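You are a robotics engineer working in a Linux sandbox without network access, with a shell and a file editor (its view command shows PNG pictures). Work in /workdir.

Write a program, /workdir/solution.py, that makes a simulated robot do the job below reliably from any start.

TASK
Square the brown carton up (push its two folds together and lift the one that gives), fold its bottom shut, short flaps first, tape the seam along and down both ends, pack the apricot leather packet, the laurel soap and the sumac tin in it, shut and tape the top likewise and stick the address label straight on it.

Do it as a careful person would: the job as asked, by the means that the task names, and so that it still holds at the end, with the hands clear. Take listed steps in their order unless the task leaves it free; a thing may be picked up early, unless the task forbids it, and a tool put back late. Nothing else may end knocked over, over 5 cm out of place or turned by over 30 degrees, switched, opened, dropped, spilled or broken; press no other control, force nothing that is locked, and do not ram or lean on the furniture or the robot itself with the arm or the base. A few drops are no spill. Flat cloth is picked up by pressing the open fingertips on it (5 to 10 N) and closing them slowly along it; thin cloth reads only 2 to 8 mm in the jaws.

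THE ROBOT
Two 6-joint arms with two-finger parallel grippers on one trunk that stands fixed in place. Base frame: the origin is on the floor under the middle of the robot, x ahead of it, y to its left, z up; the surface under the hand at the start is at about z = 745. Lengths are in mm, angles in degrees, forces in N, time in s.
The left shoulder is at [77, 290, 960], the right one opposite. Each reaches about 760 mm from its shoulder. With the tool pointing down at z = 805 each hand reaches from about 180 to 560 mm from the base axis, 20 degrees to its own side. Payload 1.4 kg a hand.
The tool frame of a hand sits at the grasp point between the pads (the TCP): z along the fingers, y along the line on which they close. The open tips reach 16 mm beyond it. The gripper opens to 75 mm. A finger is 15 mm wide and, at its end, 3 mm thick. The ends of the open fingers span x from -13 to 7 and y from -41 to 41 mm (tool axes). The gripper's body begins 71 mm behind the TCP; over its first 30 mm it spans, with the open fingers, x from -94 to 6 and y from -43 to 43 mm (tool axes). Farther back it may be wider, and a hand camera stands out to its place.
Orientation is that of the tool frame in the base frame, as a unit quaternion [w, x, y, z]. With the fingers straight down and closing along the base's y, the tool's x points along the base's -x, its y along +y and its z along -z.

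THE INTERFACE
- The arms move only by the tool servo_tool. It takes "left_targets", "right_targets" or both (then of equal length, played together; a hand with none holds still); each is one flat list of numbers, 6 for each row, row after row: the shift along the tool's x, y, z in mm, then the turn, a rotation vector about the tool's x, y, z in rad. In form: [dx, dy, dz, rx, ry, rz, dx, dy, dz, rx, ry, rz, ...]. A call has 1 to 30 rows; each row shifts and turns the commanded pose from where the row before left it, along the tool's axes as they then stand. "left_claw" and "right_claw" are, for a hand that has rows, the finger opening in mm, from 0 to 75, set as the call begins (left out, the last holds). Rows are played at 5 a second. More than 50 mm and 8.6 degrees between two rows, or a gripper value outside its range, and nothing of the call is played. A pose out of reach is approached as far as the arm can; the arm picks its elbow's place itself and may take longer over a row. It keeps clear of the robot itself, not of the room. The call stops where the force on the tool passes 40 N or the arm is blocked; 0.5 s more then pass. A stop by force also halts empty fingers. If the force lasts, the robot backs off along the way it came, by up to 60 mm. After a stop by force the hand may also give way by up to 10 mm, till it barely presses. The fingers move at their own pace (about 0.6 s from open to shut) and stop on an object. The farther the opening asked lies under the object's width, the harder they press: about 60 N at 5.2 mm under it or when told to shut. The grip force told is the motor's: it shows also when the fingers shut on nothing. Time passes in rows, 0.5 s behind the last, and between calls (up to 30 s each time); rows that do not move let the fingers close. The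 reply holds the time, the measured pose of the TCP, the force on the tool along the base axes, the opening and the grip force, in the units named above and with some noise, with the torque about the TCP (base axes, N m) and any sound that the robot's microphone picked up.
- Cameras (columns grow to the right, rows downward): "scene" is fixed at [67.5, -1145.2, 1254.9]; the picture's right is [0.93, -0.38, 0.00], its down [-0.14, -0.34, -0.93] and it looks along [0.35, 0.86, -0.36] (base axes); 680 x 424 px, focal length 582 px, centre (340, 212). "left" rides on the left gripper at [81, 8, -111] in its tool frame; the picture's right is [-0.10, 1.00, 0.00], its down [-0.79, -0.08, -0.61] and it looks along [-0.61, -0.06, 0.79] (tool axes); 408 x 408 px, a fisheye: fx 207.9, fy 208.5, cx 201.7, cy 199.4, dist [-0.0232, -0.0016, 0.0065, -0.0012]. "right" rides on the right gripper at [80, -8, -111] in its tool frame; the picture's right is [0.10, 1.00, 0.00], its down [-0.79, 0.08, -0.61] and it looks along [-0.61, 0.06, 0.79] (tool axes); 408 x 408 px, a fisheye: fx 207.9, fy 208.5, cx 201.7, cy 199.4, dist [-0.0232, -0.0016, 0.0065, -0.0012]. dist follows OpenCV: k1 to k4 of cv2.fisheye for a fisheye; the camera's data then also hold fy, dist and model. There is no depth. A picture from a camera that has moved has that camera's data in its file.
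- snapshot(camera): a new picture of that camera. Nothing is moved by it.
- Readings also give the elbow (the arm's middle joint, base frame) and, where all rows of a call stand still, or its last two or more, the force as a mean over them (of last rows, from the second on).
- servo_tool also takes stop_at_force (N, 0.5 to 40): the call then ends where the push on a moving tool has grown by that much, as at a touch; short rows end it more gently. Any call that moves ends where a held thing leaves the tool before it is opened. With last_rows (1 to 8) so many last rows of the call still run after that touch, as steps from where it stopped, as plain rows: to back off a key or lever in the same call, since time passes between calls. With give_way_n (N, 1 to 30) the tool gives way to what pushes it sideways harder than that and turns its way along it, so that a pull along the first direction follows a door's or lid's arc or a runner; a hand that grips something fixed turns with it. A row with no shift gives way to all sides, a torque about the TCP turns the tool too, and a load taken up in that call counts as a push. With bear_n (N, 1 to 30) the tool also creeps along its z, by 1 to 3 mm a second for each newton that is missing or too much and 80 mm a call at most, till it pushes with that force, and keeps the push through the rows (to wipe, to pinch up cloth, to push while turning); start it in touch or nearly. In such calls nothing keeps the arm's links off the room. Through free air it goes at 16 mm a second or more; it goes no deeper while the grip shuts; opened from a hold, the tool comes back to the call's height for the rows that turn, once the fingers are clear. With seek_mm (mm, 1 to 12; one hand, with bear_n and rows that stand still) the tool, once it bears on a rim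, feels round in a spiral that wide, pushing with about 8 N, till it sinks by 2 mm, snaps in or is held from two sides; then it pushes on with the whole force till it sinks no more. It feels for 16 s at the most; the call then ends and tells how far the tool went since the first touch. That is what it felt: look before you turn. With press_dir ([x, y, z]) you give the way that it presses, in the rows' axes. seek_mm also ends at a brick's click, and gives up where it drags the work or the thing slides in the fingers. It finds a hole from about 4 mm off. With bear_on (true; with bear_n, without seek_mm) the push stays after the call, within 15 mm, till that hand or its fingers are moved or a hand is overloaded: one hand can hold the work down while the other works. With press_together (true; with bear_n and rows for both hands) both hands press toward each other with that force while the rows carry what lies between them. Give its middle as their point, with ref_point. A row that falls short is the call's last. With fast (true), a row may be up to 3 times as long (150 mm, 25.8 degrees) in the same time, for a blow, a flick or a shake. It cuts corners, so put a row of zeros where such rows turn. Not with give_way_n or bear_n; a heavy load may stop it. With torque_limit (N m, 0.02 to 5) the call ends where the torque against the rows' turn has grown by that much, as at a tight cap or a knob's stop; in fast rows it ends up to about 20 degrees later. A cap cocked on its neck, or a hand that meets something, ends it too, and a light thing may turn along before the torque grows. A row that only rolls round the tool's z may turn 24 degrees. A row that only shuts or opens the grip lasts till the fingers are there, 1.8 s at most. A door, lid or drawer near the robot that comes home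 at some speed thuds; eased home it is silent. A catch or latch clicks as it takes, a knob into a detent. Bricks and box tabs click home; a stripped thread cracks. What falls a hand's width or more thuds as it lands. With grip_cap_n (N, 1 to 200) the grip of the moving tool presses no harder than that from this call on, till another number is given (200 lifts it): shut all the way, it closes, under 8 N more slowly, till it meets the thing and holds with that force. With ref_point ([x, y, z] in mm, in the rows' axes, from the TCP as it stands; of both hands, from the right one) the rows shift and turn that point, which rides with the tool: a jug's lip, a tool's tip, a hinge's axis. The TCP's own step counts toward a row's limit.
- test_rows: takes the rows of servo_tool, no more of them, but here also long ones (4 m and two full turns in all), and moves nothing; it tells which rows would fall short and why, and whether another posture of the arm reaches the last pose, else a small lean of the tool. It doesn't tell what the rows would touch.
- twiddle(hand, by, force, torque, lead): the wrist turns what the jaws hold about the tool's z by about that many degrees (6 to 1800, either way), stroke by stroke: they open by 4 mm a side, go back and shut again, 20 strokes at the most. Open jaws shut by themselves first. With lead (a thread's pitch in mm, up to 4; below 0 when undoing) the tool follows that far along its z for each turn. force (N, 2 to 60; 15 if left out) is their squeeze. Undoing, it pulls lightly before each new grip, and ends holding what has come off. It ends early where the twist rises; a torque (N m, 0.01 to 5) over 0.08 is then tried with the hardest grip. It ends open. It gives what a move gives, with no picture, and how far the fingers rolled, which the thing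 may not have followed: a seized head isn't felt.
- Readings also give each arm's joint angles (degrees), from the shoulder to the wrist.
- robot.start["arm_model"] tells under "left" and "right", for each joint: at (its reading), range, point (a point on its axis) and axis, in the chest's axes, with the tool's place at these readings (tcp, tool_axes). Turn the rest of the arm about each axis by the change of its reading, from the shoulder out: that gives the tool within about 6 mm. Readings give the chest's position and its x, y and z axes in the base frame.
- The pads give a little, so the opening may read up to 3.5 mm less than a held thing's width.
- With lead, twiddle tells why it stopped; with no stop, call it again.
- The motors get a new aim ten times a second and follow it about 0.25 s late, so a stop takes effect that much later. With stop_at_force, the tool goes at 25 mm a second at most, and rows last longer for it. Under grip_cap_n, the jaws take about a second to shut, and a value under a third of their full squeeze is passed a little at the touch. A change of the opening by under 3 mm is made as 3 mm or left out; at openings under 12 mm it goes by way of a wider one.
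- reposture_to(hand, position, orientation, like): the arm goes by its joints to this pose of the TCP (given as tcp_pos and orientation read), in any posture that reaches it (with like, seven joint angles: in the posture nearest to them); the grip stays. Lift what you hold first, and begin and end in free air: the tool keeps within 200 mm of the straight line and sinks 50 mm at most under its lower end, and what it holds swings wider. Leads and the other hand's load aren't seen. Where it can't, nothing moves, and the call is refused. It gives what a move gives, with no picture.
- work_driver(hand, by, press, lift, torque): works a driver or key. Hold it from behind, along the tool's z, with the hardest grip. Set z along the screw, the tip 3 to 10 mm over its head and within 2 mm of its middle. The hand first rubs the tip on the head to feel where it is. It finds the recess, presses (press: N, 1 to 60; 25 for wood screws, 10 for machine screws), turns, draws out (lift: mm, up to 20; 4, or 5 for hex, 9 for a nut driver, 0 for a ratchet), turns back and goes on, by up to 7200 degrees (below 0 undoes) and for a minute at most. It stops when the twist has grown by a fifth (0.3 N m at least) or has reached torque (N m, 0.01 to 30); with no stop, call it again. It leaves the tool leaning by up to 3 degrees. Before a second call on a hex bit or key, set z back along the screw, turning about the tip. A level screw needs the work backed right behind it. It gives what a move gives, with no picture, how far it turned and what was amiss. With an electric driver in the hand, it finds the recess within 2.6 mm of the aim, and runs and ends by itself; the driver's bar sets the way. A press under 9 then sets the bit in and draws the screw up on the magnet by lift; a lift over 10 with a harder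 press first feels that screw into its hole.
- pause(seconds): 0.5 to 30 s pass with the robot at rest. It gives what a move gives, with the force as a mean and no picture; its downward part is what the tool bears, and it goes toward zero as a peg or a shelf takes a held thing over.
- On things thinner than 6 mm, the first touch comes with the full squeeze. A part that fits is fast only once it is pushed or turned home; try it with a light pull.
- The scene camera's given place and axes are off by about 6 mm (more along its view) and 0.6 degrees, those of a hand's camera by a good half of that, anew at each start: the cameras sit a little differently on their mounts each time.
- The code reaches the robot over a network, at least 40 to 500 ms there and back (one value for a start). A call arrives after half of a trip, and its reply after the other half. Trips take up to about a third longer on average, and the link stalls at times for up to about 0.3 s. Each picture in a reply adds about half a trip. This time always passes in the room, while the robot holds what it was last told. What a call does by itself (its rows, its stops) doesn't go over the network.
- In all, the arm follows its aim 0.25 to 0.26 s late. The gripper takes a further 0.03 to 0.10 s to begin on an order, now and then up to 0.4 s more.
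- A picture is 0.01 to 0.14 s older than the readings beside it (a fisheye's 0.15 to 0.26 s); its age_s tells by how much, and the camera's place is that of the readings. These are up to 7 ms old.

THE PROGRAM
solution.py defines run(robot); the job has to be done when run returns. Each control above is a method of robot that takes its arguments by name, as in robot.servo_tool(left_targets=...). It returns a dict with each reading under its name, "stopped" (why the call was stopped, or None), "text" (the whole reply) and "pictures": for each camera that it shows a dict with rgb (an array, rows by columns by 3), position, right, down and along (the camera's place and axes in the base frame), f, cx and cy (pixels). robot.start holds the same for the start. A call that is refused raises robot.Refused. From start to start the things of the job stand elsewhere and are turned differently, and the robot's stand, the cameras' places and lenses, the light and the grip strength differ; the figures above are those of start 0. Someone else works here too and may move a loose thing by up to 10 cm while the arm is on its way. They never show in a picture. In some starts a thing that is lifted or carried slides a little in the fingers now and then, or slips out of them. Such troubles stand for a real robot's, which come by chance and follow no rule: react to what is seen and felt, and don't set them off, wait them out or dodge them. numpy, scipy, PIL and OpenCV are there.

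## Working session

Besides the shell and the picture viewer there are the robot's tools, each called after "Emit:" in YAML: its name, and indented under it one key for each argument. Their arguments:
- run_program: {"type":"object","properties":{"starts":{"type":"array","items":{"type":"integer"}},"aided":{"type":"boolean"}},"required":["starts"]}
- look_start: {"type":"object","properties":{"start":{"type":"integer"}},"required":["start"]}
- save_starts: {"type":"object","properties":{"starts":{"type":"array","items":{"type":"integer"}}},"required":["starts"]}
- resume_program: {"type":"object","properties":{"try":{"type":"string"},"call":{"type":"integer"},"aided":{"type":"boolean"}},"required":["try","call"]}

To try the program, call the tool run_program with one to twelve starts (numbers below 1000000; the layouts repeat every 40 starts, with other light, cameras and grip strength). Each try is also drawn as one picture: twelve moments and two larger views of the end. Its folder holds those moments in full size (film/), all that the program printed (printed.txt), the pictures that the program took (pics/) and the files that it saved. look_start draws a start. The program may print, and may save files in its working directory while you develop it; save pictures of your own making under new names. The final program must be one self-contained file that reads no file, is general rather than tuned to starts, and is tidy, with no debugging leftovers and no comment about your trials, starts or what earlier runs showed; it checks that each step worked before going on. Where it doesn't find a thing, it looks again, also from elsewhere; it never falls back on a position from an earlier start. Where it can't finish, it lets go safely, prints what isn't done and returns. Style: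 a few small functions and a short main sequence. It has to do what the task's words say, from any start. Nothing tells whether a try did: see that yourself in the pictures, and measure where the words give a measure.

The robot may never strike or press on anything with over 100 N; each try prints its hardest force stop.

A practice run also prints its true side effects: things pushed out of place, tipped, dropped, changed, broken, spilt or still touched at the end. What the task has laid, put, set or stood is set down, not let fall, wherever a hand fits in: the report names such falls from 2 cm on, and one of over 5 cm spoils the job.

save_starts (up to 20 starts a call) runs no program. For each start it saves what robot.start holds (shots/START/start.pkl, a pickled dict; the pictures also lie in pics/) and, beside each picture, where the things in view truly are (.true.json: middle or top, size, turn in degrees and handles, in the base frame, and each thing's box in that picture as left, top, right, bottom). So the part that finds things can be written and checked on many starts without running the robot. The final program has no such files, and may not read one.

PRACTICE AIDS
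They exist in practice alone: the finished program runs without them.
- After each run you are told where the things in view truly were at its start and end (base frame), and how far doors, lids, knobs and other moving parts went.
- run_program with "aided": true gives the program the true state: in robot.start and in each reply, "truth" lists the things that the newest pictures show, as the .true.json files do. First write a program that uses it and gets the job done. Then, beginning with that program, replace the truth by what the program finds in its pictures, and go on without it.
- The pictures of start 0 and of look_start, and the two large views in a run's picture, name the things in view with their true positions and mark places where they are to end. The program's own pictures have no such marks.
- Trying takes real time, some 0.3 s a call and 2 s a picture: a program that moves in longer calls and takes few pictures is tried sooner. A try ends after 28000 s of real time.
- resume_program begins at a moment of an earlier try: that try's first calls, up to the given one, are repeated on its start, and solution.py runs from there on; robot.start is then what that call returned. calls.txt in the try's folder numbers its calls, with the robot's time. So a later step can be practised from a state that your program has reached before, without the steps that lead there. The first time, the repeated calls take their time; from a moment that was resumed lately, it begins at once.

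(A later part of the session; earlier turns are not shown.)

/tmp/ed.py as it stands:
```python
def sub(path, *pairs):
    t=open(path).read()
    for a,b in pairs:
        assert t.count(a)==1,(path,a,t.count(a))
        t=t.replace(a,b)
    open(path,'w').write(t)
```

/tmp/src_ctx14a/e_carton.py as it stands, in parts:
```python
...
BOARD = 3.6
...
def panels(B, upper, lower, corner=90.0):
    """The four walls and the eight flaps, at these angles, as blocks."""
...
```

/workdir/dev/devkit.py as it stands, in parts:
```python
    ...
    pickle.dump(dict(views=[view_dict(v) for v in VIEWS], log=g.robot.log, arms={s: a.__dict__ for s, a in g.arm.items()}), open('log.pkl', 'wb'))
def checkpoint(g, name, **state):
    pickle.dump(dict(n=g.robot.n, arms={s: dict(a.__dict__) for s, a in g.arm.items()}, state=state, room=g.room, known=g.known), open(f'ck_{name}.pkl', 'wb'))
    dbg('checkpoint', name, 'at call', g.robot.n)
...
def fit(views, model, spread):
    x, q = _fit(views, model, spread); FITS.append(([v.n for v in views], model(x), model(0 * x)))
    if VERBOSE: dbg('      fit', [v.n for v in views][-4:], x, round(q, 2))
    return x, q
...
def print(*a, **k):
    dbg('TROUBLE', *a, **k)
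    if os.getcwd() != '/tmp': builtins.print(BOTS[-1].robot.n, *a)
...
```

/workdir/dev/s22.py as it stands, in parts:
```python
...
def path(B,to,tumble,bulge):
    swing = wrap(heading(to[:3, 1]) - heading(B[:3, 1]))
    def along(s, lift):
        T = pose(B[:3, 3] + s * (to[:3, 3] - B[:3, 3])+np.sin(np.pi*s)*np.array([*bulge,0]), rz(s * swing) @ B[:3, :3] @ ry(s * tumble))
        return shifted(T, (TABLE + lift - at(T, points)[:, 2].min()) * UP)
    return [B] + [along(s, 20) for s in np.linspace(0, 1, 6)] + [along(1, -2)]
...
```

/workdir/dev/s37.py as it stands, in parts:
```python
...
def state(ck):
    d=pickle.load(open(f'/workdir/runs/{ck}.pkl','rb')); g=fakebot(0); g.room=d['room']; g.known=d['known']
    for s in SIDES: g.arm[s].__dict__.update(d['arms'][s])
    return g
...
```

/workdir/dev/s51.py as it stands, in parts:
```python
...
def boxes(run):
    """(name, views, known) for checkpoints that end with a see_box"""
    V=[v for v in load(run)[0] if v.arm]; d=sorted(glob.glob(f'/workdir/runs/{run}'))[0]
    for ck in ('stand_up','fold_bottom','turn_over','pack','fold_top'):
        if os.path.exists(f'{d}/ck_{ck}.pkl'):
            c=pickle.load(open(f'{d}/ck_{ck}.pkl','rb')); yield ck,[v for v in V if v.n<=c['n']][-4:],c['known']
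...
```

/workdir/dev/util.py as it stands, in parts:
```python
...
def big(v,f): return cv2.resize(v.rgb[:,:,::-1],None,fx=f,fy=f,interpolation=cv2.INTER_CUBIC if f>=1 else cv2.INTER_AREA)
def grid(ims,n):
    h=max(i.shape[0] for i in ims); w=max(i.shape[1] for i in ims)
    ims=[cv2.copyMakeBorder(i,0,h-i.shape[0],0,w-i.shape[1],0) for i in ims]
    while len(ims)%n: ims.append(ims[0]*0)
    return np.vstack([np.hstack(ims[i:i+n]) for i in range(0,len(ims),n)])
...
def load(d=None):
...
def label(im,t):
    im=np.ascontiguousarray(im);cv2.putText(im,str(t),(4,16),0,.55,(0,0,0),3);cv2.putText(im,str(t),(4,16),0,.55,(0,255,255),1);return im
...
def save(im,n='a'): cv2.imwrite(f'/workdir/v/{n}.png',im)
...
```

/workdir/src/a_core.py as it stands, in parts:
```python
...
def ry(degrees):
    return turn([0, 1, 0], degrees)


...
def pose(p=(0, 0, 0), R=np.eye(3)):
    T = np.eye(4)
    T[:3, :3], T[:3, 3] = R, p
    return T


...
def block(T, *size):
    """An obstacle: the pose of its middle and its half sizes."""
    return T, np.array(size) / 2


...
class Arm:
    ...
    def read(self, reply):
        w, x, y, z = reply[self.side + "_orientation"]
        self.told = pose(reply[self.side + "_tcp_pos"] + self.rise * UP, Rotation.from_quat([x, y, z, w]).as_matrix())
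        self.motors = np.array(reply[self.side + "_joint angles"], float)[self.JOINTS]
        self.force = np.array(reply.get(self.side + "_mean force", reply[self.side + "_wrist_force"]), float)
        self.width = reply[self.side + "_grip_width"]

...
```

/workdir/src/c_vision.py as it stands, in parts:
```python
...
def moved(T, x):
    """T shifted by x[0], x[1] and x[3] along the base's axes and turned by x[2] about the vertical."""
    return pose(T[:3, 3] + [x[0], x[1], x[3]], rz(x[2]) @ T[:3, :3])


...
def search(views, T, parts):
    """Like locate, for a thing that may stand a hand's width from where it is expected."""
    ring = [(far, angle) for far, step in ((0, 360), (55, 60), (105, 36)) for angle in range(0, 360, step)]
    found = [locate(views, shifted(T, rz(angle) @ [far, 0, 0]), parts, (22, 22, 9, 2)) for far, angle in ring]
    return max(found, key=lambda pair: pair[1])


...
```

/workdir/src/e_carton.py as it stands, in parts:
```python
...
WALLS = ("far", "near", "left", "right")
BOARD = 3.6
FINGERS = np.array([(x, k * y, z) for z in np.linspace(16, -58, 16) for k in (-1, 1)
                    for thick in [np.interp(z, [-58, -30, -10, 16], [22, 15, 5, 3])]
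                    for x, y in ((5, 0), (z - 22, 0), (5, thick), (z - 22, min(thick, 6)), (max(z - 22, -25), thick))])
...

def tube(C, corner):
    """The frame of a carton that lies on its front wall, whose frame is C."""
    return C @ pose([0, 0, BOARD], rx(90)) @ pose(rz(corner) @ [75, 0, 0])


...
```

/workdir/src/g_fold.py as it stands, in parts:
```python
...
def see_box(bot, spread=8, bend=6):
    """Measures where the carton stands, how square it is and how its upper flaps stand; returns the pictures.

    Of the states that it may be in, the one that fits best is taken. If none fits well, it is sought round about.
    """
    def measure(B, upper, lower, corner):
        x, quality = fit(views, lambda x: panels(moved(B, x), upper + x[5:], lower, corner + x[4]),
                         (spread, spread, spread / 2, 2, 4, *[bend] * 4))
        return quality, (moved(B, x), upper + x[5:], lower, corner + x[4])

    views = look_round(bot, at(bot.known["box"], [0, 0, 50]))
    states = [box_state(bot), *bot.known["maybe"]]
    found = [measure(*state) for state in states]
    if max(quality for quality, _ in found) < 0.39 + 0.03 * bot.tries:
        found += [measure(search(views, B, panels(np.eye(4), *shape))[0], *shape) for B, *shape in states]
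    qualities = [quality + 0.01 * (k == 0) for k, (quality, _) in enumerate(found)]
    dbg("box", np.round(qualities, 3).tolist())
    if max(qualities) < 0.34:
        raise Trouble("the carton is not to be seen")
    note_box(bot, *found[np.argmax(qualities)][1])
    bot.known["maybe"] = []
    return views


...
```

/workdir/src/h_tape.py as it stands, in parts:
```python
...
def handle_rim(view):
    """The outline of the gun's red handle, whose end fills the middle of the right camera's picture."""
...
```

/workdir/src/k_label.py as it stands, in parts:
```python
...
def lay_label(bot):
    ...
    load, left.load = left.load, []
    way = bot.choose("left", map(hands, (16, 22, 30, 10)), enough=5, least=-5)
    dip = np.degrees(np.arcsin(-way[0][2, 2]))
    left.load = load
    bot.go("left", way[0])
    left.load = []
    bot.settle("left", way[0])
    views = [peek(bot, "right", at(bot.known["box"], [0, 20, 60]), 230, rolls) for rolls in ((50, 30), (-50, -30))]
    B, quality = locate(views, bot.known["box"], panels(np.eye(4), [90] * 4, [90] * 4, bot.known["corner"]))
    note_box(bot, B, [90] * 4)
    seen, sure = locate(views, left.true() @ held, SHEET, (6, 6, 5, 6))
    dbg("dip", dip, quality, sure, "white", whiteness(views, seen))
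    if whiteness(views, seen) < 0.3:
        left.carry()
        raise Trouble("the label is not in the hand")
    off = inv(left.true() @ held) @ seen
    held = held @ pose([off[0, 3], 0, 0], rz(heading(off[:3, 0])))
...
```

```bash
cd /workdir; cat > /tmp/e1.py <<'E'
import sys; sys.path.insert(0,'/tmp')
from ed import sub
sub('src/e_carton.py',
('''BOARD = 3.6
''','''BOARD = 3.6
SHUT = [90] * 4
'''),
('''def tube(C, corner):''','''def faces(B, upper, lower, corner):
    """The carton as it looks: a taped end shows no seam between its long flaps, but the tape's edges."""
    parts = panels(B, upper, lower, corner)
    for k, end, angles in ((6, 1, upper), (10, -1, lower)):
        if list(angles) == SHUT:
            lid = B @ pose(R=ry(90 - 90 * end)) @ pose([0, 0, 55.5 + BOARD / 2])
            parts[k:k + 2] = block(lid, 214, 150, BOARD), block(lid, 226, 48, BOARD)
    return parts


def tube(C, corner):'''))
sub('src/g_fold.py',
('''        x, quality = fit(views, lambda x: panels(moved(B, x), upper + x[5:], lower, corner + x[4]),
                         (spread, spread, spread / 2, 2, 4, *[bend] * 4))
        return quality, (moved(B, x), upper + x[5:], lower, corner + x[4])
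''','''        def state(x):
            return moved(B, x), upper + x[5:] * (list(upper) != SHUT), lower, corner + x[4]

        x, quality = fit(views, lambda x: faces(*state(x)), (spread, spread, spread / 2, 2, 4, *[bend] * 4))
        return quality, state(x)
'''),
('search(views, B, panels(np.eye(4), *shape))','search(views, B, faces(np.eye(4), *shape))'))
sub('src/k_label.py',('panels(np.eye(4), [90] * 4, [90] * 4, bot.known["corner"])','faces(np.eye(4), SHUT, SHUT, bot.known["corner"])'))
E
python /tmp/e1.py; sed -i 's/\[90\] \* 4/SHUT/g' src/h_tape.py src/i_turn.py src/k_label.py; grep -n "SHUT" src/*.py
cd dev; cat > s42.py <<'E'
from util import *
import re
def measure(views,B,upper,lower,corner,spread=8,bend=6):
    upper=np.array(upper,float)
    st=lambda x:(moved(B, x), upper + x[5:] * (list(upper) != SHUT), lower, corner + x[4])
    x,q=fit(views, lambda x: faces(*st(x)), (spread, spread, spread / 2, 2, 4, *[bend] * 4)); return round(q,3),x[:5].round(1)
for st in (0,3,18,9,1,23,12,8,14,7,39):
    run=f'084_start{st}'; d=f'/workdir/runs/{run}'; V=[v for v in load(run)[0] if v.arm]
    for ck in ('7_fold_long','13_fold_long'):
        if not os.path.exists(f'{d}/ck_{ck}.pkl'): continue
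        c=pickle.load(open(f'{d}/ck_{ck}.pkl','rb')); K=c['known']; before=[v for v in V if v.n<=c['n']][-4:]
        L=open(d+'/dev.txt').read().split('checkpoint '+ck)[1]; L=L[:L.index('\nseam')]
        ns=eval(re.findall(r'fit (\[\d+, \d+, \d+, \d+\])',L)[-1]); after=[v for v in V if v.n in ns]
        out=[]
        for views in (before,after):
            out.append([measure(views,K['box'],u,K['lower'],K['corner']) for u in (K['upper'],SHUT)])
        print(st,ck,'untaped views: open',out[0][0][0],'shut',out[0][1][0],'| taped views: open',out[1][0][0],'shut',*out[1][1])
E
python s42.py
```

```text
src/e_carton.py:8:SHUT = [90] * 4
src/e_carton.py:41:        if list(angles) == SHUT:
src/g_fold.py:39:            return moved(B, x), upper + x[5:] * (list(upper) != SHUT), lower, corner + x[4]
src/h_tape.py:174:    note_box(bot, B, SHUT)
src/h_tape.py:215:        return panels(moved(B, x), SHUT, bot.known["lower"], bot.known["corner"])
src/h_tape.py:221:    note_box(bot, moved(B, x), SHUT)
src/i_turn.py:46:    note_box(bot, end @ pose([0, 0, -18], ry(180)), [0] * 4, SHUT, 180 - bot.known["corner"])
src/k_label.py:67:    B, quality = locate(views, bot.known["box"], faces(np.eye(4), SHUT, SHUT, bot.known["corner"]))
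src/k_label.py:68:    note_box(bot, B, SHUT)
0 7_fold_long untaped views: open 0.435 shut 0.322 | taped views: open 0.364 shut 0.417 [-1.   0.5  0.4  0.1 -0.7]
3 7_fold_long untaped views: open 0.448 shut 0.355 | taped views: open 0.367 shut 0.41 [-2.5  0.2 -0.2  0.7 -2.2]
18 7_fold_long untaped views: open 0.424 shut 0.337 | taped views: open 0.374 shut 0.417 [ 0.1 -0.  -0.1 -0.2 -0. ]
9 7_fold_long untaped views: open 0.428 shut 0.321 | taped views: open 0.387 shut 0.424 [-0.8 -0.2 -0.2 -0.1 -1.5]
1 7_fold_long untaped views: open 0.453 shut 0.349 | taped views: open 0.405 shut 0.427 [-1.6  0.7  0.1 -0.  -0.3]
23 7_fold_long untaped views: open 0.455 shut 0.342 | taped views: open 0.409 shut 0.442 [-1.6 -0.2 -0.  -0.1 -1.2]
12 7_fold_long untaped views: open 0.404 shut 0.323 | taped views: open 0.374 shut 0.406 [ 0.6  0.9  0.2 -0.3 -1.2]
12 13_fold_long untaped views: open 0.46 shut 0.334 | taped views: open 0.384 shut 0.437 [-0.9 -0.3  0.1 -0.5 -1.4]
8 7_fold_long untaped views: open 0.445 shut 0.342 | taped views: open 0.372 shut 0.419 [-0.7 -0.1  0.1  0.3 -1.1]
8 13_fold_long untaped views: open 0.516 shut 0.341 | taped views: open 0.406 shut 0.482 [-0.6  1.2  0.8 -0.1 -0.2]
14 7_fold_long untaped views: open 0.383 shut 0.314 | taped views: open 0.336 shut 0.379 [ 1.1 -0.2  0.3 -0.3  0.7]
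14 13_fold_long untaped views: open 0.486 shut 0.358 | taped views: open 0.39 shut 0.449 [ 0.3  0.2 -0.  -0.7  0.3]
7 7_fold_long untaped views: open 0.391 shut 0.298 | taped views: open 0.313 shut 0.355 [-1.5  1.1 -0.  -0.6 -0.7]
7 13_fold_long untaped views: open 0.451 shut 0.328 | taped views: open 0.364 shut 0.421 [-1.3  0.2  0.1  0.2  0.7]
39 7_fold_long untaped views: open 0.424 shut 0.316 | taped views: open 0.355 shut 0.414 [-1.4  0.6 -0.5  0.3 -0.6]
39 13_fold_long untaped views: open 0.534 shut 0.364 | taped views: open 0.427 shut 0.489 [ 0.2 -0.2 -0.1 -1.   0.5]
```

```bash
cd /workdir; grep -n "see_box(" src/*.py | cut -c1-120; grep -v "^      fit" runs/084_start23/dev.txt | sed -n '/seam \[/,$p' | awk 'NR>58' | cut -c1-200 | head -70
```

```text
src/d_trays.py:102:        see_box(bot)
src/g_fold.py:32:def see_box(bot, spread=8, bend=6):
src/g_fold.py:87:    see_box(bot)
src/g_fold.py:128:        see_box(bot)
src/g_fold.py:205:    see_box(bot, bend=10)
src/g_fold.py:231:    see_box(bot, bend=10)
src/h_tape.py:286:    views = see_box(bot)
src/i_turn.py:56:    see_box(bot)
src/i_turn.py:88:    see_box(bot)
src/j_pack.py:113:    see_box(bot)
src/k_label.py:126:    views, B = see_box(bot), bot.known["box"]
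src/m_main.py:49:                see_box(bot, bend=10) if "box" in bot.known else see_tube(bot)
421 [-149.5   19.4   55. ] [-149.2   -3.4   18.1] [-1.5 -1.5  2.8]
422 [-149.5  109.4   50. ] [-152.6   -1.4  103.8] [-1.2 -1.2  2.3]
423 [-139.5  154.4   44. ] [-143.3   -0.3  151.3] [-1.  -0.8  1.6]
slid [-0.2 -0.2]
box [0.389, 0.396, 0.382, 0.398]
seam [1. 1. 1. 1. 1. 1. 1. 1. 1. 1. 1. 1. 1. 1. 1. 1. 1. 1. 1. 1. 1. 1. 1. 1. 1. 1. 1. 1. 1. 1. 1. 1. 1. 1. 1. 1. 1. 1. 1. 1. 1.] [ 98.9 105.2  50.6  51.5]
TROUBLE tape: the tape does not hold the seam
['tape']
441 trouble l [ 327.    2. 1104.] e[ 0.  1. -1.] a0 P[-0.1 -0.1  0.4] w74 r [ 303. -135. 1101.] e[ 1. -0. -4.] a0 P[-0.7 -0.6  1.3] w50
     Bt1 C[ 406 -156  876]y12t90 Ft1
box [0.406, 0.395]
gun [ 428.6 -506.1  748.7] -7.0 1.32 0.59
slid [-1.8  6.9]
slid [-2.1  8.4]
479 [138   4  73] [137.6  -4.5  -0.9] [-0.7 -0.4  2.1]
480 [138   4  73] [135.9  -1.6   0.9] [-0.8 -0.6  2.7]
481 [126   4  76] [132.8  -5.4  11.9] [-2.4  0.8  0.3]
482 [126   4  76] [130.7  -4.   -7.3] [-2.5  0.9  0.2]
483 [127.7   4.   76. ] [126.6  -3.2  -3.4] [-6.5  0.2  2.2]
484 [127.7   4.   76. ] [122.1   8.1   1.1] [-7.2 -1.8  4.3]
485 [127.7  26.   72. ] [125.4   7.1  18.4] [-8.  -2.7  5.5]
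486 [127.7  26.   72. ] [126.    5.7  27.8] [-8.2 -3.1  5.5]
487 [127.7  46.   68. ] [72.4 12.7 30.8] [-3.5 -3.1  5. ]
488 [127.7  46.   68. ] [64.2  5.7 47.8] [-2.8 -3.2  4.9]
TROUBLE tape: the roller has lost the far end
['tape', 'tape_far_end', 'lay_tape']
489 trouble l [307. -88. 935.] e[-9.  8. -0.] a3 P[  2.8   0.5 -21.2] w74 r [450. -45. 923.] e[-65.  -3. -10.] a11 P[-1.7 -3.9  4.9] w22
     Bt-3 C[ 413 -146  876]y17t90 Ft5 e gun[ 459   -4 1086]y77t112
TROUBLE tape: the right hand has no room to work
['see_box', 'look_round', 'peek', 'choose']
501 trouble l [ 324.   12. 1101.] e[ 1. -0. -2.] a0 P[-0.3  0.1  0.6] w74 r [ 572. -441.  963.] e[14. -2. 19.] a4 P[-2.   0.7  0.1] w22
      soap[ 341 -384  766]y-94t0 Bt3 C[ 260 -319  823]y-58t22 Rb96 c tin[ 449 -389  763]y-97t0 e gun[ 428 -360  964]y-12t35
slid [-0.9  1.4]
TROUBLE GAVE UP tape
```

```bash
cd /workdir; grep -v "^      fit" runs/084_start37/dev.txt | cut -c1-220 | grep -v "^[0-9-]*:[0-9-]" | head -90; cat src/d_trays.py
```

```text
{'carton': [1.26, 0.5], 'soap': [1.17, 0.6], 'tin': [1.22, 0.48], 'packet': [0.88, 0.52], 'label': [1.05, 0.54], 'gun': [1.43, 0.5]}
edge -360
checkpoint 0_survey at call 36
36  l [378.  86. 952.] e[0. 0. 0.] a0 P[-0.2  0.1  0.6] w75 r [ 457. -152.  974.] e[0. 0. 0.] a0 P[-0.3  0.3  0.6] w75
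      soap[ 518 -239  766]y99t0 B178 Bb0 Bt0 Fb0 Ft0 L2 Lb0 R2 Rb-0 acket[443 517 760]y-78t0 c tin[ 418 -250  763]y95t0 e gun[ 444 -117  779]y-175t0 label[578 546 825]y-78t0
rim [  0. 122.  21.] [ 0.  0. -1.]
45 rim l [ 381.  369. 1005.] e[1. 1. 2.] a0 P[ 0.1 -0.2 -1.3] w75 r [ 457. -278.  767.] e[-2.  0.  1.] a0 P[ 0.2 -0.1 -0.3] w5
     Lt0 c tin[ 418 -249  763]y95t0 eeder[610 553 787]y-78t0
48 slid l [ 381.  369. 1005.] e[1. 1. 3.] a0 P[ 0.2 -0.1 -1.4] w75 r [ 445. -430.  767.] e[-2. -3.  1.] a1 P[ 0.3 -2.6  0.4] w5
      soap[ 508 -398  766]y92t0 c tin[ 408 -397  763]y88t0 e gun[ 448 -269  779]y178t0
50 slid l [ 381.  369. 1005.] e[1. 1. 3.] a0 P[ 0.2 -0.1 -1.4] w75 r [ 444. -430.  767.] e[-4. -6.  1.] a2 P[ 0.8 -2.3 -0.3] w5
gun tray [ 451.7 -305.4  739.6] 180.0 0.66
checkpoint 1_make_room at call 57
57  l [ 381.  369. 1005.] e[1. 1. 3.] a1 P[ 0.2 -0.1 -1.4] w75 r [ 393. -306.  936.] e[ 1. -0.  1.] a0 P[-0.2  0.1  0.2] w21
flat [465.8 242.3] -87.0 1.26 0.57
roomy [439.5 167.7] -67.0 20 now -123
flat [432.4 172. ] -67.0 1.25 0.54
tilt 48 z 3.2100185119048774 width 3.1
96 bent l [460. 128. 774.] e[ 4. -1.  6.] a1 P[  1.4  -0.3 -23. ] w50 r [393.  28. 824.] e[ 4. -2. -4.] a1 P[ 1.4 -0.1  6. ] w2
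     Bb-58
checkpoint 2_hook_flap at call 99
99  l [460. 130. 809.] e[3. 0. 0.] a0 P[ 0.  -0.1 -0.6] w50 r [340.   9. 827.] e[ 0. -0.  0.] a0 P[-0.8 -0.7  1.1] w20
     Bb-27
110 lifted l [351. 249. 781.] e[-0. -2.  5.] a1 P[ 3.4 -5.9 -9.8] w0 r [377.  54. 892.] e[  3. -12.  -9.] a4 P[-1.3  5.   3.6] w3
     B146 Bb-43 L34 Rt-0
checkpoint 3_lift_wall at call 117
117  l [358. 121. 940.] e[ 1. -1. -1.] a0 P[-0.   0.2 -0.3] w0 r [338. -45. 918.] e[ 0. -0.  1.] a0 P[ 0.1  0.  -0.4] w30
     B170 Bb-27 L10
floor 3.1806104040728833
135 over l [376. 301. 947.] e[ 1. -1. -2.] a0 P[-1.3  1.1  2.5] w0 r [493.  46. 845.] e[  1. -16.  14.] a3 P[-0.7  2.2 -5.2] w0
     B45 L135 R135
checkpoint 4_push_folds at call 141
141  l [341. 110. 995.] e[-1.  0. -2.] a0 P[-0.2  0.1  1.1] w0 r [390. -53. 997.] e[-2. -1.  1.] a0 P[0.2 0.1 0.1] w0
     B88 C[486  80 747]y-67t0 L92 R92
box [0.458, 0.222]
checkpoint 5_stand_up at call 162
162  l [ 326.   12. 1100.] e[ 0. -0. -5.] a1 P[-0.3  0.1  0.7] w40 r [ 304. -125. 1103.] e[ 1.  0. -1.] a0 P[-0.3 -0.5  1.1] w0
     B90 Bb-28 C[ 405 -150  876]y11t90 Ft1 L90 R90
     B92 Bb-27 C[ 403 -151  877]y12t90 Ft0 L88 Lb2 R88 Rb97
     B93 Bb-26 C[ 397 -152  876]y11t90 L87 Lb97 R87
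box [0.492, 0.427, 0.465]
checkpoint 6_fold_short at call 225
225  l [ 325.   12. 1108.] e[-0.  1.  2.] a0 P[ 0.1  0.  -0.1] w34 r [ 299. -127. 1104.] e[-3. -1. -2.] a0 P[-0.3 -0.9  1.5] w0
     B92 Bt2 C[ 396 -149  877]y11t90 Fb53 L88 Lb96 R88
     B93 Bb53 C[ 397 -154  876]y11t90 Fb52 Ft2 L87 R87
box [0.438, 0.34, 0.39]
checkpoint 7_fold_long at call 279
279  l [ 321.   12. 1109.] e[-0.  1.  2.] a0 P[ 0.1 -0.1 -0.5] w50 r [ 297. -127. 1105.] e[-1.  1. -1.] a0 P[-0.4 -1.   1.6] w70
     Bt-1
gun [ 412.4 -272.   750. ] 71.0 1.12 0.52
TROUBLE tape: the right hand has no room to work
['tape', 'take_gun', 'lift_gun', 'shift_gun', 'choose']
284 trouble l [ 321.   12. 1109.] e[-0.  1.  2.] a0 P[ 0.  -0.1 -0.3] w50 r [ 427. -277.  884.] e[ 1. -0. -1.] a0 P[-0.1  0.1  1.2] w70
box [0.452]
gun [ 412.5 -271.7  749.3] 71.0 1.13 0.45
TROUBLE tape: the right hand has no room to work
['tape', 'take_gun', 'lift_gun', 'shift_gun', 'choose']
303 trouble l [ 321.    9. 1102.] e[ 0.  0. -4.] a1 P[-1.1  0.6  1.7] w50 r [ 423. -278.  883.] e[ 0.  1. -2.] a0 P[-0.  -0.4  2. ] w70
box [0.46]
gun [ 412.3 -271.9  750.6] 72.0 1.13 0.52
TROUBLE tape: the right hand has no room to work
['tape', 'take_gun', 'lift_gun', 'shift_gun', 'choose']
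322 trouble l [ 321.    9. 1102.] e[ 1. -0. -3.] a1 P[-0.6  0.2  0.9] w50 r [ 423. -280.  883.] e[-0. -1. -2.] a1 P[-0.2 -0.1  2.4] w70
box [0.454, 0.444]
gun [ 412.1 -272.2  749.6] 70.0 1.13 0.5
TROUBLE tape: the right hand has no room to work
['tape', 'take_gun', 'lift_gun', 'shift_gun', 'choose']
342 trouble l [ 321.    9. 1102.] e[ 0. -1. -3.] a0 P[-0.5  0.2  0.7] w50 r [ 422. -280.  882.] e[-1. -0. -3.] a0 P[-0.2 -0.1  2.2] w70
TROUBLE GAVE UP tape


# ---------------------------------------------------------------- making room

def rim_grips(name):
    """Poses of a hand that pinches a tray's rim, in the tray's frame; those near the middle of a side come first."""
    size = TRAYS[name][3]
    for along, tilt, about, flip in itertools.product((0, 30, -30, 70, -70, 105, -105), (0, 22, 40),
                                                      (0, 90, 180, 270), (0, 180)):
        length, width = size[::-1] if about % 180 else size
        if abs(along) < length / 2 - 25:
            yield pose(R=rz(about)) @ tip([along, width / 2 - 3, 5], hand(flip, tilt), x=3 * (tilt > 0))


def drag_tray(bot, name, to):
    """Pinches a tray's rim, slides the tray with the things on it, and looks where it got to."""
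    def ways():
        for grip in rim_grips(name):
            lever = np.cross((T @ grip)[:3, 3] - T[:3, 3], way)[2]
            if abs(lever) < 115 and (T @ grip)[1, 3] > bot.known["edge"] + 10:
                if bot.ease(side, [to @ grip, back(to @ grip, 60)], set(bot.room) - {"trunk", "wall"}) > 10:
                    yield [back(T @ grip, 60), T @ grip]

    (side, things, _, _), T = TRAYS[name], bot.known[name]
    way = unit(to[:3, 3] - T[:3, 3])
    bot.go(other(side), REST)
    bot.grip(side, 18)
    above, grip = bot.choose(side, ways(), (name, "table"), enough=4, least=-6)
    dbg("rim", at(inv(T), grip[:3, 3]), (inv(T) @ grip)[:3, 2])
    bot.go(side, above)
    bot.settle(side, back(grip, 25))
    bot.move(**{side: grip, side + "_push": -UP}, speed=30, hold=2)
    if not 2 < bot.grip(side, 0, 5) < 12:
        raise Trouble(f"the {name}'s rim is not between the fingers")
    bot.arm[side].carry(name)
    snap(bot, "rim")
    end = to @ inv(T) @ grip
    bot.move(**{side: blend(grip, end, 0.1), side + "_push": 3 * way}, speed=20)
    bot.move(**{side: end}, speed=30, spin=6, hold=3)
    snap(bot, "slid")
    bot.move(**{side: end @ inv(bot.arm[side].true()) @ end}, speed=30, spin=6, hold=3)
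    guess = bot.arm[side].true() @ inv(grip) @ T
    snap(bot, "slid")
    let_go(bot, side, 18)
    guess = pose([*guess[:2, 3], TABLE], rz(heading(guess[:3, 0])))
    note_tray(bot, name, guess)
    see_tray(bot, name)


def note_tray(bot, name, T):
    shift = pose([*T[:2, 3], TABLE], T[:3, :3]) @ inv(bot.known[name])
    for thing in {name, *TRAYS[name][1]} & set(bot.room):
        note(bot, thing, shift @ bot.known[thing])


def see_tray(bot, name):
    T = bot.known[name]
    views = [peek(bot, TRAYS[name][0], T[:3, 3], 320, rolls) for rolls in ((40, 20, 0), (-40, -20, 0))]
    T, quality = search(views, T, PARTS[name])
    dbg(name, T[:3, 3], heading(T[:3, 0]).round(), round(quality, 2))
    if quality < 0.3:
        raise Trouble(f"the {name} is not to be seen")
    note_tray(bot, name, T)


def bring_tray(bot, name, to):
    for _ in range(3):
        far, askew = gap(bot.known[name], to)
        if far < 15 and askew < 6:
            return
        drag_tray(bot, name, to)
    raise Trouble(f"the {name} does not slide")


def make_room(bot):
    """Slides the gun's tray out of the working place, and the other one nearer if the packet is out of reach."""
    known = bot.known
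    if "moves" not in known:
        known["moves"], T = {}, known["gun tray"]
        if at(T, outline(PARTS["gun tray"])[0])[:, 1].max() > -190:
            square = rz(180 * round(heading(T[:3, 0]) / 180))
            known["moves"]["gun tray"] = T, pose([min(T[0, 3], 470), max(-345, known["edge"] + 55), TABLE], square)
        beyond = np.linalg.norm(known["packet"][:2, 3] - [60, 300]) - 520
        if beyond > 25:
            known["moves"]["label tray"] = known["label tray"], shifted(known["label tray"], [-1.1 * beyond, 0, 0])
    for name, (_, to) in known["moves"].items():
        if bot.tries:
            see_tray(bot, name)
        bring_tray(bot, name, to)


def push_carton_aside(bot, y):
    """Pushes the carton to the left with two fingertips, till all of it stands beyond y."""
    B = bot.known["box"]
    way = y - outline(bot.room["carton"])[0][:, 1].min()
    if way > 0:
        start, by = backstop(B), (way + 12) * B[:3, 1] / B[1, 1]
        bot.meet(REST, shifted(start, -25 * B[:3, 1]), (None, 70))
        bot.move(right=[start, shifted(start, by)], speed=40, hold=2)
        bot.move(right=shifted(start, by - 30 * B[:3, 1]))
        note_box(bot, shifted(B, by), bot.known["upper"])
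        see_box(bot)


def return_trays(bot):
    for name, (home, _) in bot.known.get("moves", {}).items():
        if name == "gun tray" and "box" in bot.known:
            push_carton_aside(bot, at(home, outline(PARTS[name])[0])[:, 1].max() + 15)
        see_tray(bot, name)
        bring_tray(bot, name, home)
```

```bash
cd /workdir/dev; cat > s42.py <<'E'
from util import *
V,_,_=load('084_start37'); ims=[label(big(v,1),v.n) for v in V if 279<v.n<284 and v.arm]
V,_,_=load('084_start23'); ims+=[label(big(v,1)[:408],v.n) for v in V if 474<v.n<502 and v.arm]
ims+=[label(big(v,1.2)[20:428,200:608],v.n) for v in V if 474<v.n<502 and not v.arm]
save(grid(ims,4))
E
python s42.py; ls ../runs/084_start23/film | head -20
```

```text
00_0s.png
01_51s.png
02_104s.png
03_167s.png
04_249s.png
05_370s.png
06_541s.png
07_668s.png
08_813s.png
09_947s.png
10_1083s.png
11_1262s.png
```

View /workdir/v/a.png

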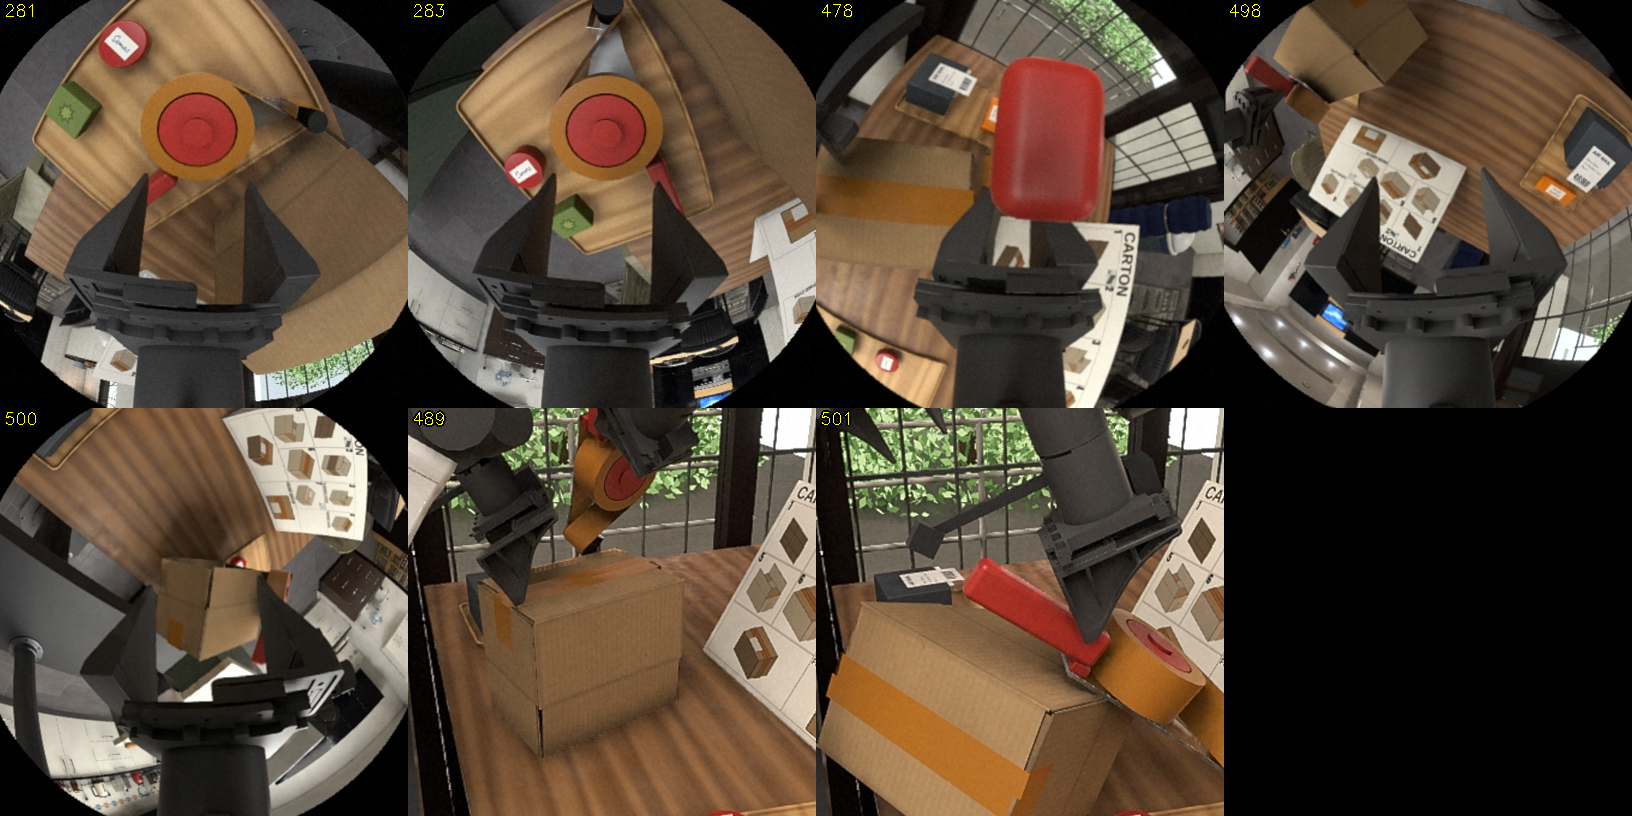

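```bash
cd /workdir/dev; cat > s42.py <<'E'
from util import *
V,arms,log=load('084_start23')
for n,name,r in log:
    if 464<n<503:
        print(n,name,r.get('time'),np.round(r.get('right_tcp_pos')),r.get('right_grip_width'),r.get('right_grasp_force'),r.get('stopped'),[l for l in r['text'].split('\n') if 'heard' in l or 'reach' in l],[(np.round(t['centre']),t.get('yaw'),t.get('tilt')) for t in r.get('truth') or [] if t['name'] in('red tape gun','brown carton')] if name=='snapshot' else '')
E
python s42.py | cut -c1-330; grep -h "^slid" ../runs/084_start*/dev.txt | awk '{print}' | tr -d '[]' | awk '{printf "%s/%s ", $2,$3}'
```

```text
465 servo_tool 1149.5 [ 343. -526.  768.] 21.8 57.6 None [] 
-0.8/-0. 2.6/2.3 2.2/3.2 7.6/2. -0.9/0.7 -1./0.4 -0.9/2.8 -0./-0.1 1.5/2.1 1.2/3.2 1.6/4.6 1.8/2.3 -1./1.1 -1.2/1.3 -0.9/1.3 0.2/-0.1 -0.8/1.8 -0.5/1.2 -0.8/3.9 -0.1/0.5 -0.6/1.4 -0.9/2. -1.2/4.7 -0.2/1.1 -0.7/0.9 -0.7/1.2 -0.8/1.9 0.1/-0. -1./1. -0.6/0.9 -0.8/3.4 0.2/0.6 -0.9/1.5 -1.5/1.6 -0.3/0.5 0.2/4.6 -0.4/0.1 -0.3/0.5 -0.2/0.3 -0.1/0.1 -0.7/-0.1 -0.3/0.2 -0.8/2.9 -0.1/0.9 -0./0.3 -0.1/0.3 -0.1/0.8 0.3/1.6 -0.2/-1.3 -0./-1.4 -0.1/-0.5 10.1/6. -0.9/0.8 -0.8/0.6 -0.5/1.2 0.2/0. -0.2/-1. -0.3/-0.1 -0.4/-0.4 0.9/-1.9 -0.8/-0.4 -0.4/-0.5 -0.8/0.5 8.9/0. -0.4/0.3 -0.6/0.3 -0.3/1. 0.3/-0.1 -1.5/0.8 -1.3/0.4 -1./0.1 2.6/0.8 -1.5/0.7 -1.2/-0.1 -0.6/0.4 -0.2/-0.2 -1.8/6.9 -2.1/8.4 -0.9/1.4 0.1/1.7 -0.1/1.9 0.4/3.8 0.5/1.5 -0.7/0.5 -0.5/0.4 -0.8/1.7 0.3/0. -0.1/1.7 -0.4/2.4 0.1/4.4 0.5/1.1 -0.4/1.4 -0.5/1.3 -0.2/3.6 0.5/1.7 -0.1/-0.4 0.1/-0.5 -0.1/1.3 0./1.1 -0.2/-0.5 -0.2/-0.9 -0.3/-0.4 0.2/-0.4 -0./0.1 -0.6/0.9 -0.4/0.5 0./-1.6 -0.1/0. -0.5/0.8 -0.6/0.3 -0.1/-0.5 0.1/-0.3 0.4/-1.3 0.4/0.8 0.8/0.9 -0.5/-1. -0.6/-1.1 -0.4/-0.1 3.1/2.2 -0.5/-0.6 -0.6/-1.1 -0.6/-0.5 -0.1/0.9 17.1/6.2 16.9/7.7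 -0.5/-0.2 -0.6/-0.2 -0.4/0.3 5.8/1.7 0.1/-1.4 0.2/-1.5 0./-0.5 0.1/-0.2 -0.3/-1. 0.2/-1. -0.3/-0.2 -0.2/-0.1 -0.3/-1.7 0./-1.6 -0.3/0.4 -0.1/0.4 -0.1/-0.4 -0.3/-0.8 -0.1/0.5 -0.2/1.4 AttributeError: 'NoneType' object has no attribute 'rint'

The above exception was the direct cause of the following exception:

Traceback (most recent call last):
  File "/workdir/dev/s42.py", line 5, in <module>
    print(n,name,r.get('time'),np.round(r.get('right_tcp_pos')),r.get('right_grip_width'),r.get('right_grasp_force'),r.get('stopped'),[l for l in r['text'].split('\n') if 'heard' in l or 'reach' in l],[(np.round(t['centre']),t.get('yaw'),t.get('tilt')) for t in r.get('truth') or [] if t['name'] in('red tape gun','brown carton')] if name=='snapshot' else '')
                               ~~~~~~~~^^^^^^^^^^^^^^^^^^^^^^^^
TypeError: loop of ufunc does not support argument 0 of type NoneType which has no callable rint method
```

```bash
cd /workdir/dev; cat > s42.py <<'E'
from util import *
V,arms,log=load('084_start23')
for n,name,r in log:
    if 464<n<503:
        print(n,name,r.get('time'),r.get('right_tcp_pos'),r.get('right_grip_width'),r.get('right_grasp_force'),r.get('stopped'),[l for l in r['text'].split('\n') if 'heard' in l or 'reach' in l],[(np.round(t['centre']).tolist(),t.get('yaw'),t.get('tilt')) for t in r.get('truth') or [] if t['name'] in('red tape gun','brown carton')] if name=='snapshot' else '')
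E
python s42.py | cut -c1-250; for s in 0 3 18 9 1 23 12 8 14 7 39; do echo -n "$s: "; grep -h "^slid\|^gun \[\|checkpoint [81]4*_tape" ../runs/084_start$s/dev.txt | sed 's/^gun.*/|/; s/checkpoint.*/##/; s/slid//' | tr -d '\n'; echo; done
```

```text
465 servo_tool 1149.5 [343.0, -526.4, 768.0] 21.8 57.6 None [] 
466 snapshot None None None None None [] [([406.0, -156.0, 876.0], 12.0, 90), ([394.0, -513.0, 779.0], -8.0, 0)]
467 servo_tool 1152.4 [344.7, -524.2, 859.7] 21.8 58.0 None [] 
468 servo_tool 1158.0 [394.0, -243.6, 1087.7] 21.8 58.1 None [] 
469 snapshot None None None None None [] [([411.0, -141.0, 876.0], 17.0, 90), ([428.0, -206.0, 1062.0], 37.0, 102)]
470 servo_tool 1162.5 [393.7, -243.6, 1087.6] 21.8 58.5 None [] 
471 servo_tool 1164.6 [393.7, -243.5, 1087.6] 21.8 57.6 None [] 
472 servo_tool 1166.2 [393.7, -243.5, 1087.6] 21.8 58.0 None [] 
473 servo_tool 1167.6 [393.7, -243.6, 1087.6] 21.8 58.2 None [] 
474 servo_tool 1169.0 [393.9, -244.5, 1087.4] 21.8 58.0 None [] 
475 servo_tool 1170.3 [394.0, -244.7, 1087.4] 21.8 57.7 None [] 
476 servo_tool 1177.4 [379.4, -187.1, 1248.8] 21.8 57.9 None [] 
477 servo_tool 1181.8 [494.3, -44.9, 1077.2] 21.8 58.6 None [] 
478 snapshot None None None None None [] [([412.0, -144.0, 876.0], 17.0, 90), ([520.0, -5.0, 1040.0], 52.0, 107)]
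479 servo_tool 1184.4 [492.1, -27.7, 1077.8] 21.8 58.0 None [] 
480 servo_tool 1185.9 [491.4, -24.4, 1079.9] 21.8 57.7 None [] 
481 servo_tool 1187.3 [489.9, -26.0, 1089.4] 21.8 58.2 None [] 
482 servo_tool 1188.9 [493.2, -24.4, 1072.4] 21.8 58.0 None [] 
483 servo_tool 1190.5 [493.4, -22.7, 1075.9] 21.8 58.4 None [] 
484 servo_tool 1192.2 [489.7, -18.3, 1081.2] 21.8 58.2 None [] 
485 servo_tool 1194.2 [475.3, -23.7, 1096.6] 21.8 58.1 None [] 
486 servo_tool 1195.9 [476.4, -26.8, 1105.4] 21.8 58.1 None [] 
487 servo_tool 1197.9 [445.0, -37.0, 1110.9] 21.8 57.8 None [] 
488 servo_tool 1199.8 [443.7, -45.9, 1127.2] 21.8 58.0 None [] 
489 snapshot None None None None None [] [([413.0, -146.0, 876.0], 17.0, 90), ([459.0, -4.0, 1086.0], 77.0, 112)]
490 servo_tool 1201.8 [438.4, -43.8, 1125.1] 21.8 58.7 None [] 
491 servo_tool 1206.7 [438.4, -43.7, 1124.9] 21.8 58.1 None [] 
492 servo_tool 1210.5 [438.4, -43.8, 1124.9] 21.8 57.3 None [] 
493 servo_tool 1215.9 [399.0, -368.3, 1000.2] 21.8 58.0 None [] 
494 reposture_to 1217.0 [392.9, -371.2, 1007.3] 21.8 58.1 None [] 
495 servo_tool 1220.4 [393.0, -370.8, 1007.3] 21.8 58.1 None [] 
496 reposture_to 1221.5 [392.9, -370.9, 1007.3] 21.8 58.2 None [] 
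497 servo_tool 1224.8 [392.9, -370.9, 1007.3] 21.8 58.1 None [] 
498 snapshot None None None None None [] [([260.0, -319.0, 823.0], -57.0, 22), ([428.0, -360.0, 964.0], -12.0, 35)]
499 servo_tool 1230.3 [392.8, -370.9, 1007.3] 21.8 58.0 None [] 
500 snapshot None None None None None [] [([260.0, -319.0, 823.0], -58.0, 22), ([428.0, -360.0, 964.0], -12.0, 35)]
501 snapshot None None None None None [] [([260.0, -319.0, 823.0], -58.0, 22), ([428.0, -360.0, 964.0], -12.0, 35)]
502 servo_tool 1233.5 [397.3, -371.3, 1009.1] 21.8 58.4 None [] 
0: | [-0.8 -0. ] [2.6 2.3] [2.2 3.2] [7.6 2. ]| [-0.9  0.7] [-1.   0.4] [-0.9  2.8] [-0.  -0.1]| [1.5 2.1] [1.2 3.2] [1.6 4.6] [1.8 2.3]| [-1.   1.1] [-1.2  1.3] [-0.9  1.3] [ 0.2 -0.1]
3: | [0.1 1.7] [-0.1  1.9] [0.4 3.8] [0.5 1.5]| [-0.7  0.5] [-0.5  0.4] [-0.8  1.7] [0.3 0. ]| [-0.1  1.7] [-0.4  2.4] [0.1 4.4] [0.5 1.1]| [-0.4  1.4] [-0.5  1.3] [-0.2  3.6] [0.5 1.7]
18: | [-0.9  0.8] [-0.8  0.6] [-0.5  1.2] [0.2 0. ]| [-0.2 -1. ] [-0.3 -0.1] [-0.4 -0.4] [ 0.9 -1.9]| [-0.8 -0.4] [-0.4 -0.5] [-0.8  0.5] [8.9 0. ]| [-0.4  0.3] [-0.6  0.3] [-0.3  1. ] [ 0.3 -0.1]
9: || [ 0.1 -1.4] [ 0.2 -1.5] [ 0.  -0.5] [ 0.1 -0.2]| [-0.3 -1. ] [ 0.2 -1. ] [-0.3 -0.2] [-0.2 -0.1]| [-0.3 -1.7] [ 0.  -1.6] [-0.3  0.4] [-0.1  0.4]| [-0.1 -0.4] [-0.3 -0.8] [-0.1  0.5] [-0.2  1.4]
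1: | [-0.8  1.8] [-0.5  1.2] [-0.8  3.9] [-0.1  0.5]| [-0.6  1.4] [-0.9  2. ] [-1.2  4.7] [-0.2  1.1]| [-0.7  0.9] [-0.7  1.2] [-0.8  1.9] [ 0.1 -0. ]| [-1.  1.] [-0.6  0.9] [-0.8  3.4] [0.2 0.6]
23: | [-1.5  0.8] [-1.3  0.4] [-1.   0.1] [2.6 0.8]| [-1.5  0.7] [-1.2 -0.1] [-0.6  0.4] [-0.2 -0.2]| [-1.8  6.9] [-2.1  8.4] [-0.9  1.4]
12: | [-0.9  1.5] [-1.5  1.6] [-0.3  0.5] [0.2 4.6]| [-0.4  0.1] [-0.3  0.5] [-0.2  0.3] [-0.1  0.1]##| [-0.7 -0.1] [-0.3  0.2] [-0.8  2.9] [-0.1  0.9]##|
8: || [ 0.1 -0.3] [ 0.4 -1.3] [0.4 0.8] [0.8 0.9]| [-0.5 -1. ] [-0.6 -1.1] [-0.4 -0.1] [3.1 2.2]| [-0.5 -0.6] [-0.6 -1.1] [-0.6 -0.5] [-0.1  0.9]##| [17.1  6.2] [16.9  7.7]| [-0.5 -0.2] [-0.6 -0.2] [-0.4  0.3] [5.8 1.7]##|||
14: | [-0.   0.3] [-0.1  0.3] [-0.1  0.8] [0.3 1.6]##| [-0.2 -1.3] [-0.  -1.4] [-0.1 -0.5] [10.1  6. ]##|
7: | [-0.   0.1] [-0.6  0.9] [-0.4  0.5] [ 0.  -1.6]##| [-0.1  0. ] [-0.5  0.8] [-0.6  0.3] [-0.1 -0.5]##|
39: | [-0.1 -0.4] [ 0.1 -0.5] [-0.1  1.3] [0.  1.1]##|| [-0.2 -0.5] [-0.2 -0.9] [-0.3 -0.4] [ 0.2 -0.4]##|
```

```bash
cd /workdir/dev; cat > s42.py <<'E'
from util import *
V,arms,log=load('084_start23'); V={v.n:v for v in V}
ims=[]
for n in (466,469,478):
    v=V[n]; im=big(v,1); cv2.polylines(im,[handle_rim(v)],True,(0,255,0),1); ims.append(label(im,n))
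V8=[v for v in load('084_start8')[0] if v.arm and v.arm.side=='right' and 15<v.opening<30 and v.n>560]
for v in V8[:5]:
    im=big(v,1)
    try: cv2.polylines(im,[handle_rim(v)],True,(0,255,0),1)
    except Trouble: pass
    ims.append(label(im,f'8:{v.n}'))
save(grid(ims,4))
E
python s42.py
```

```text
(no output)
```

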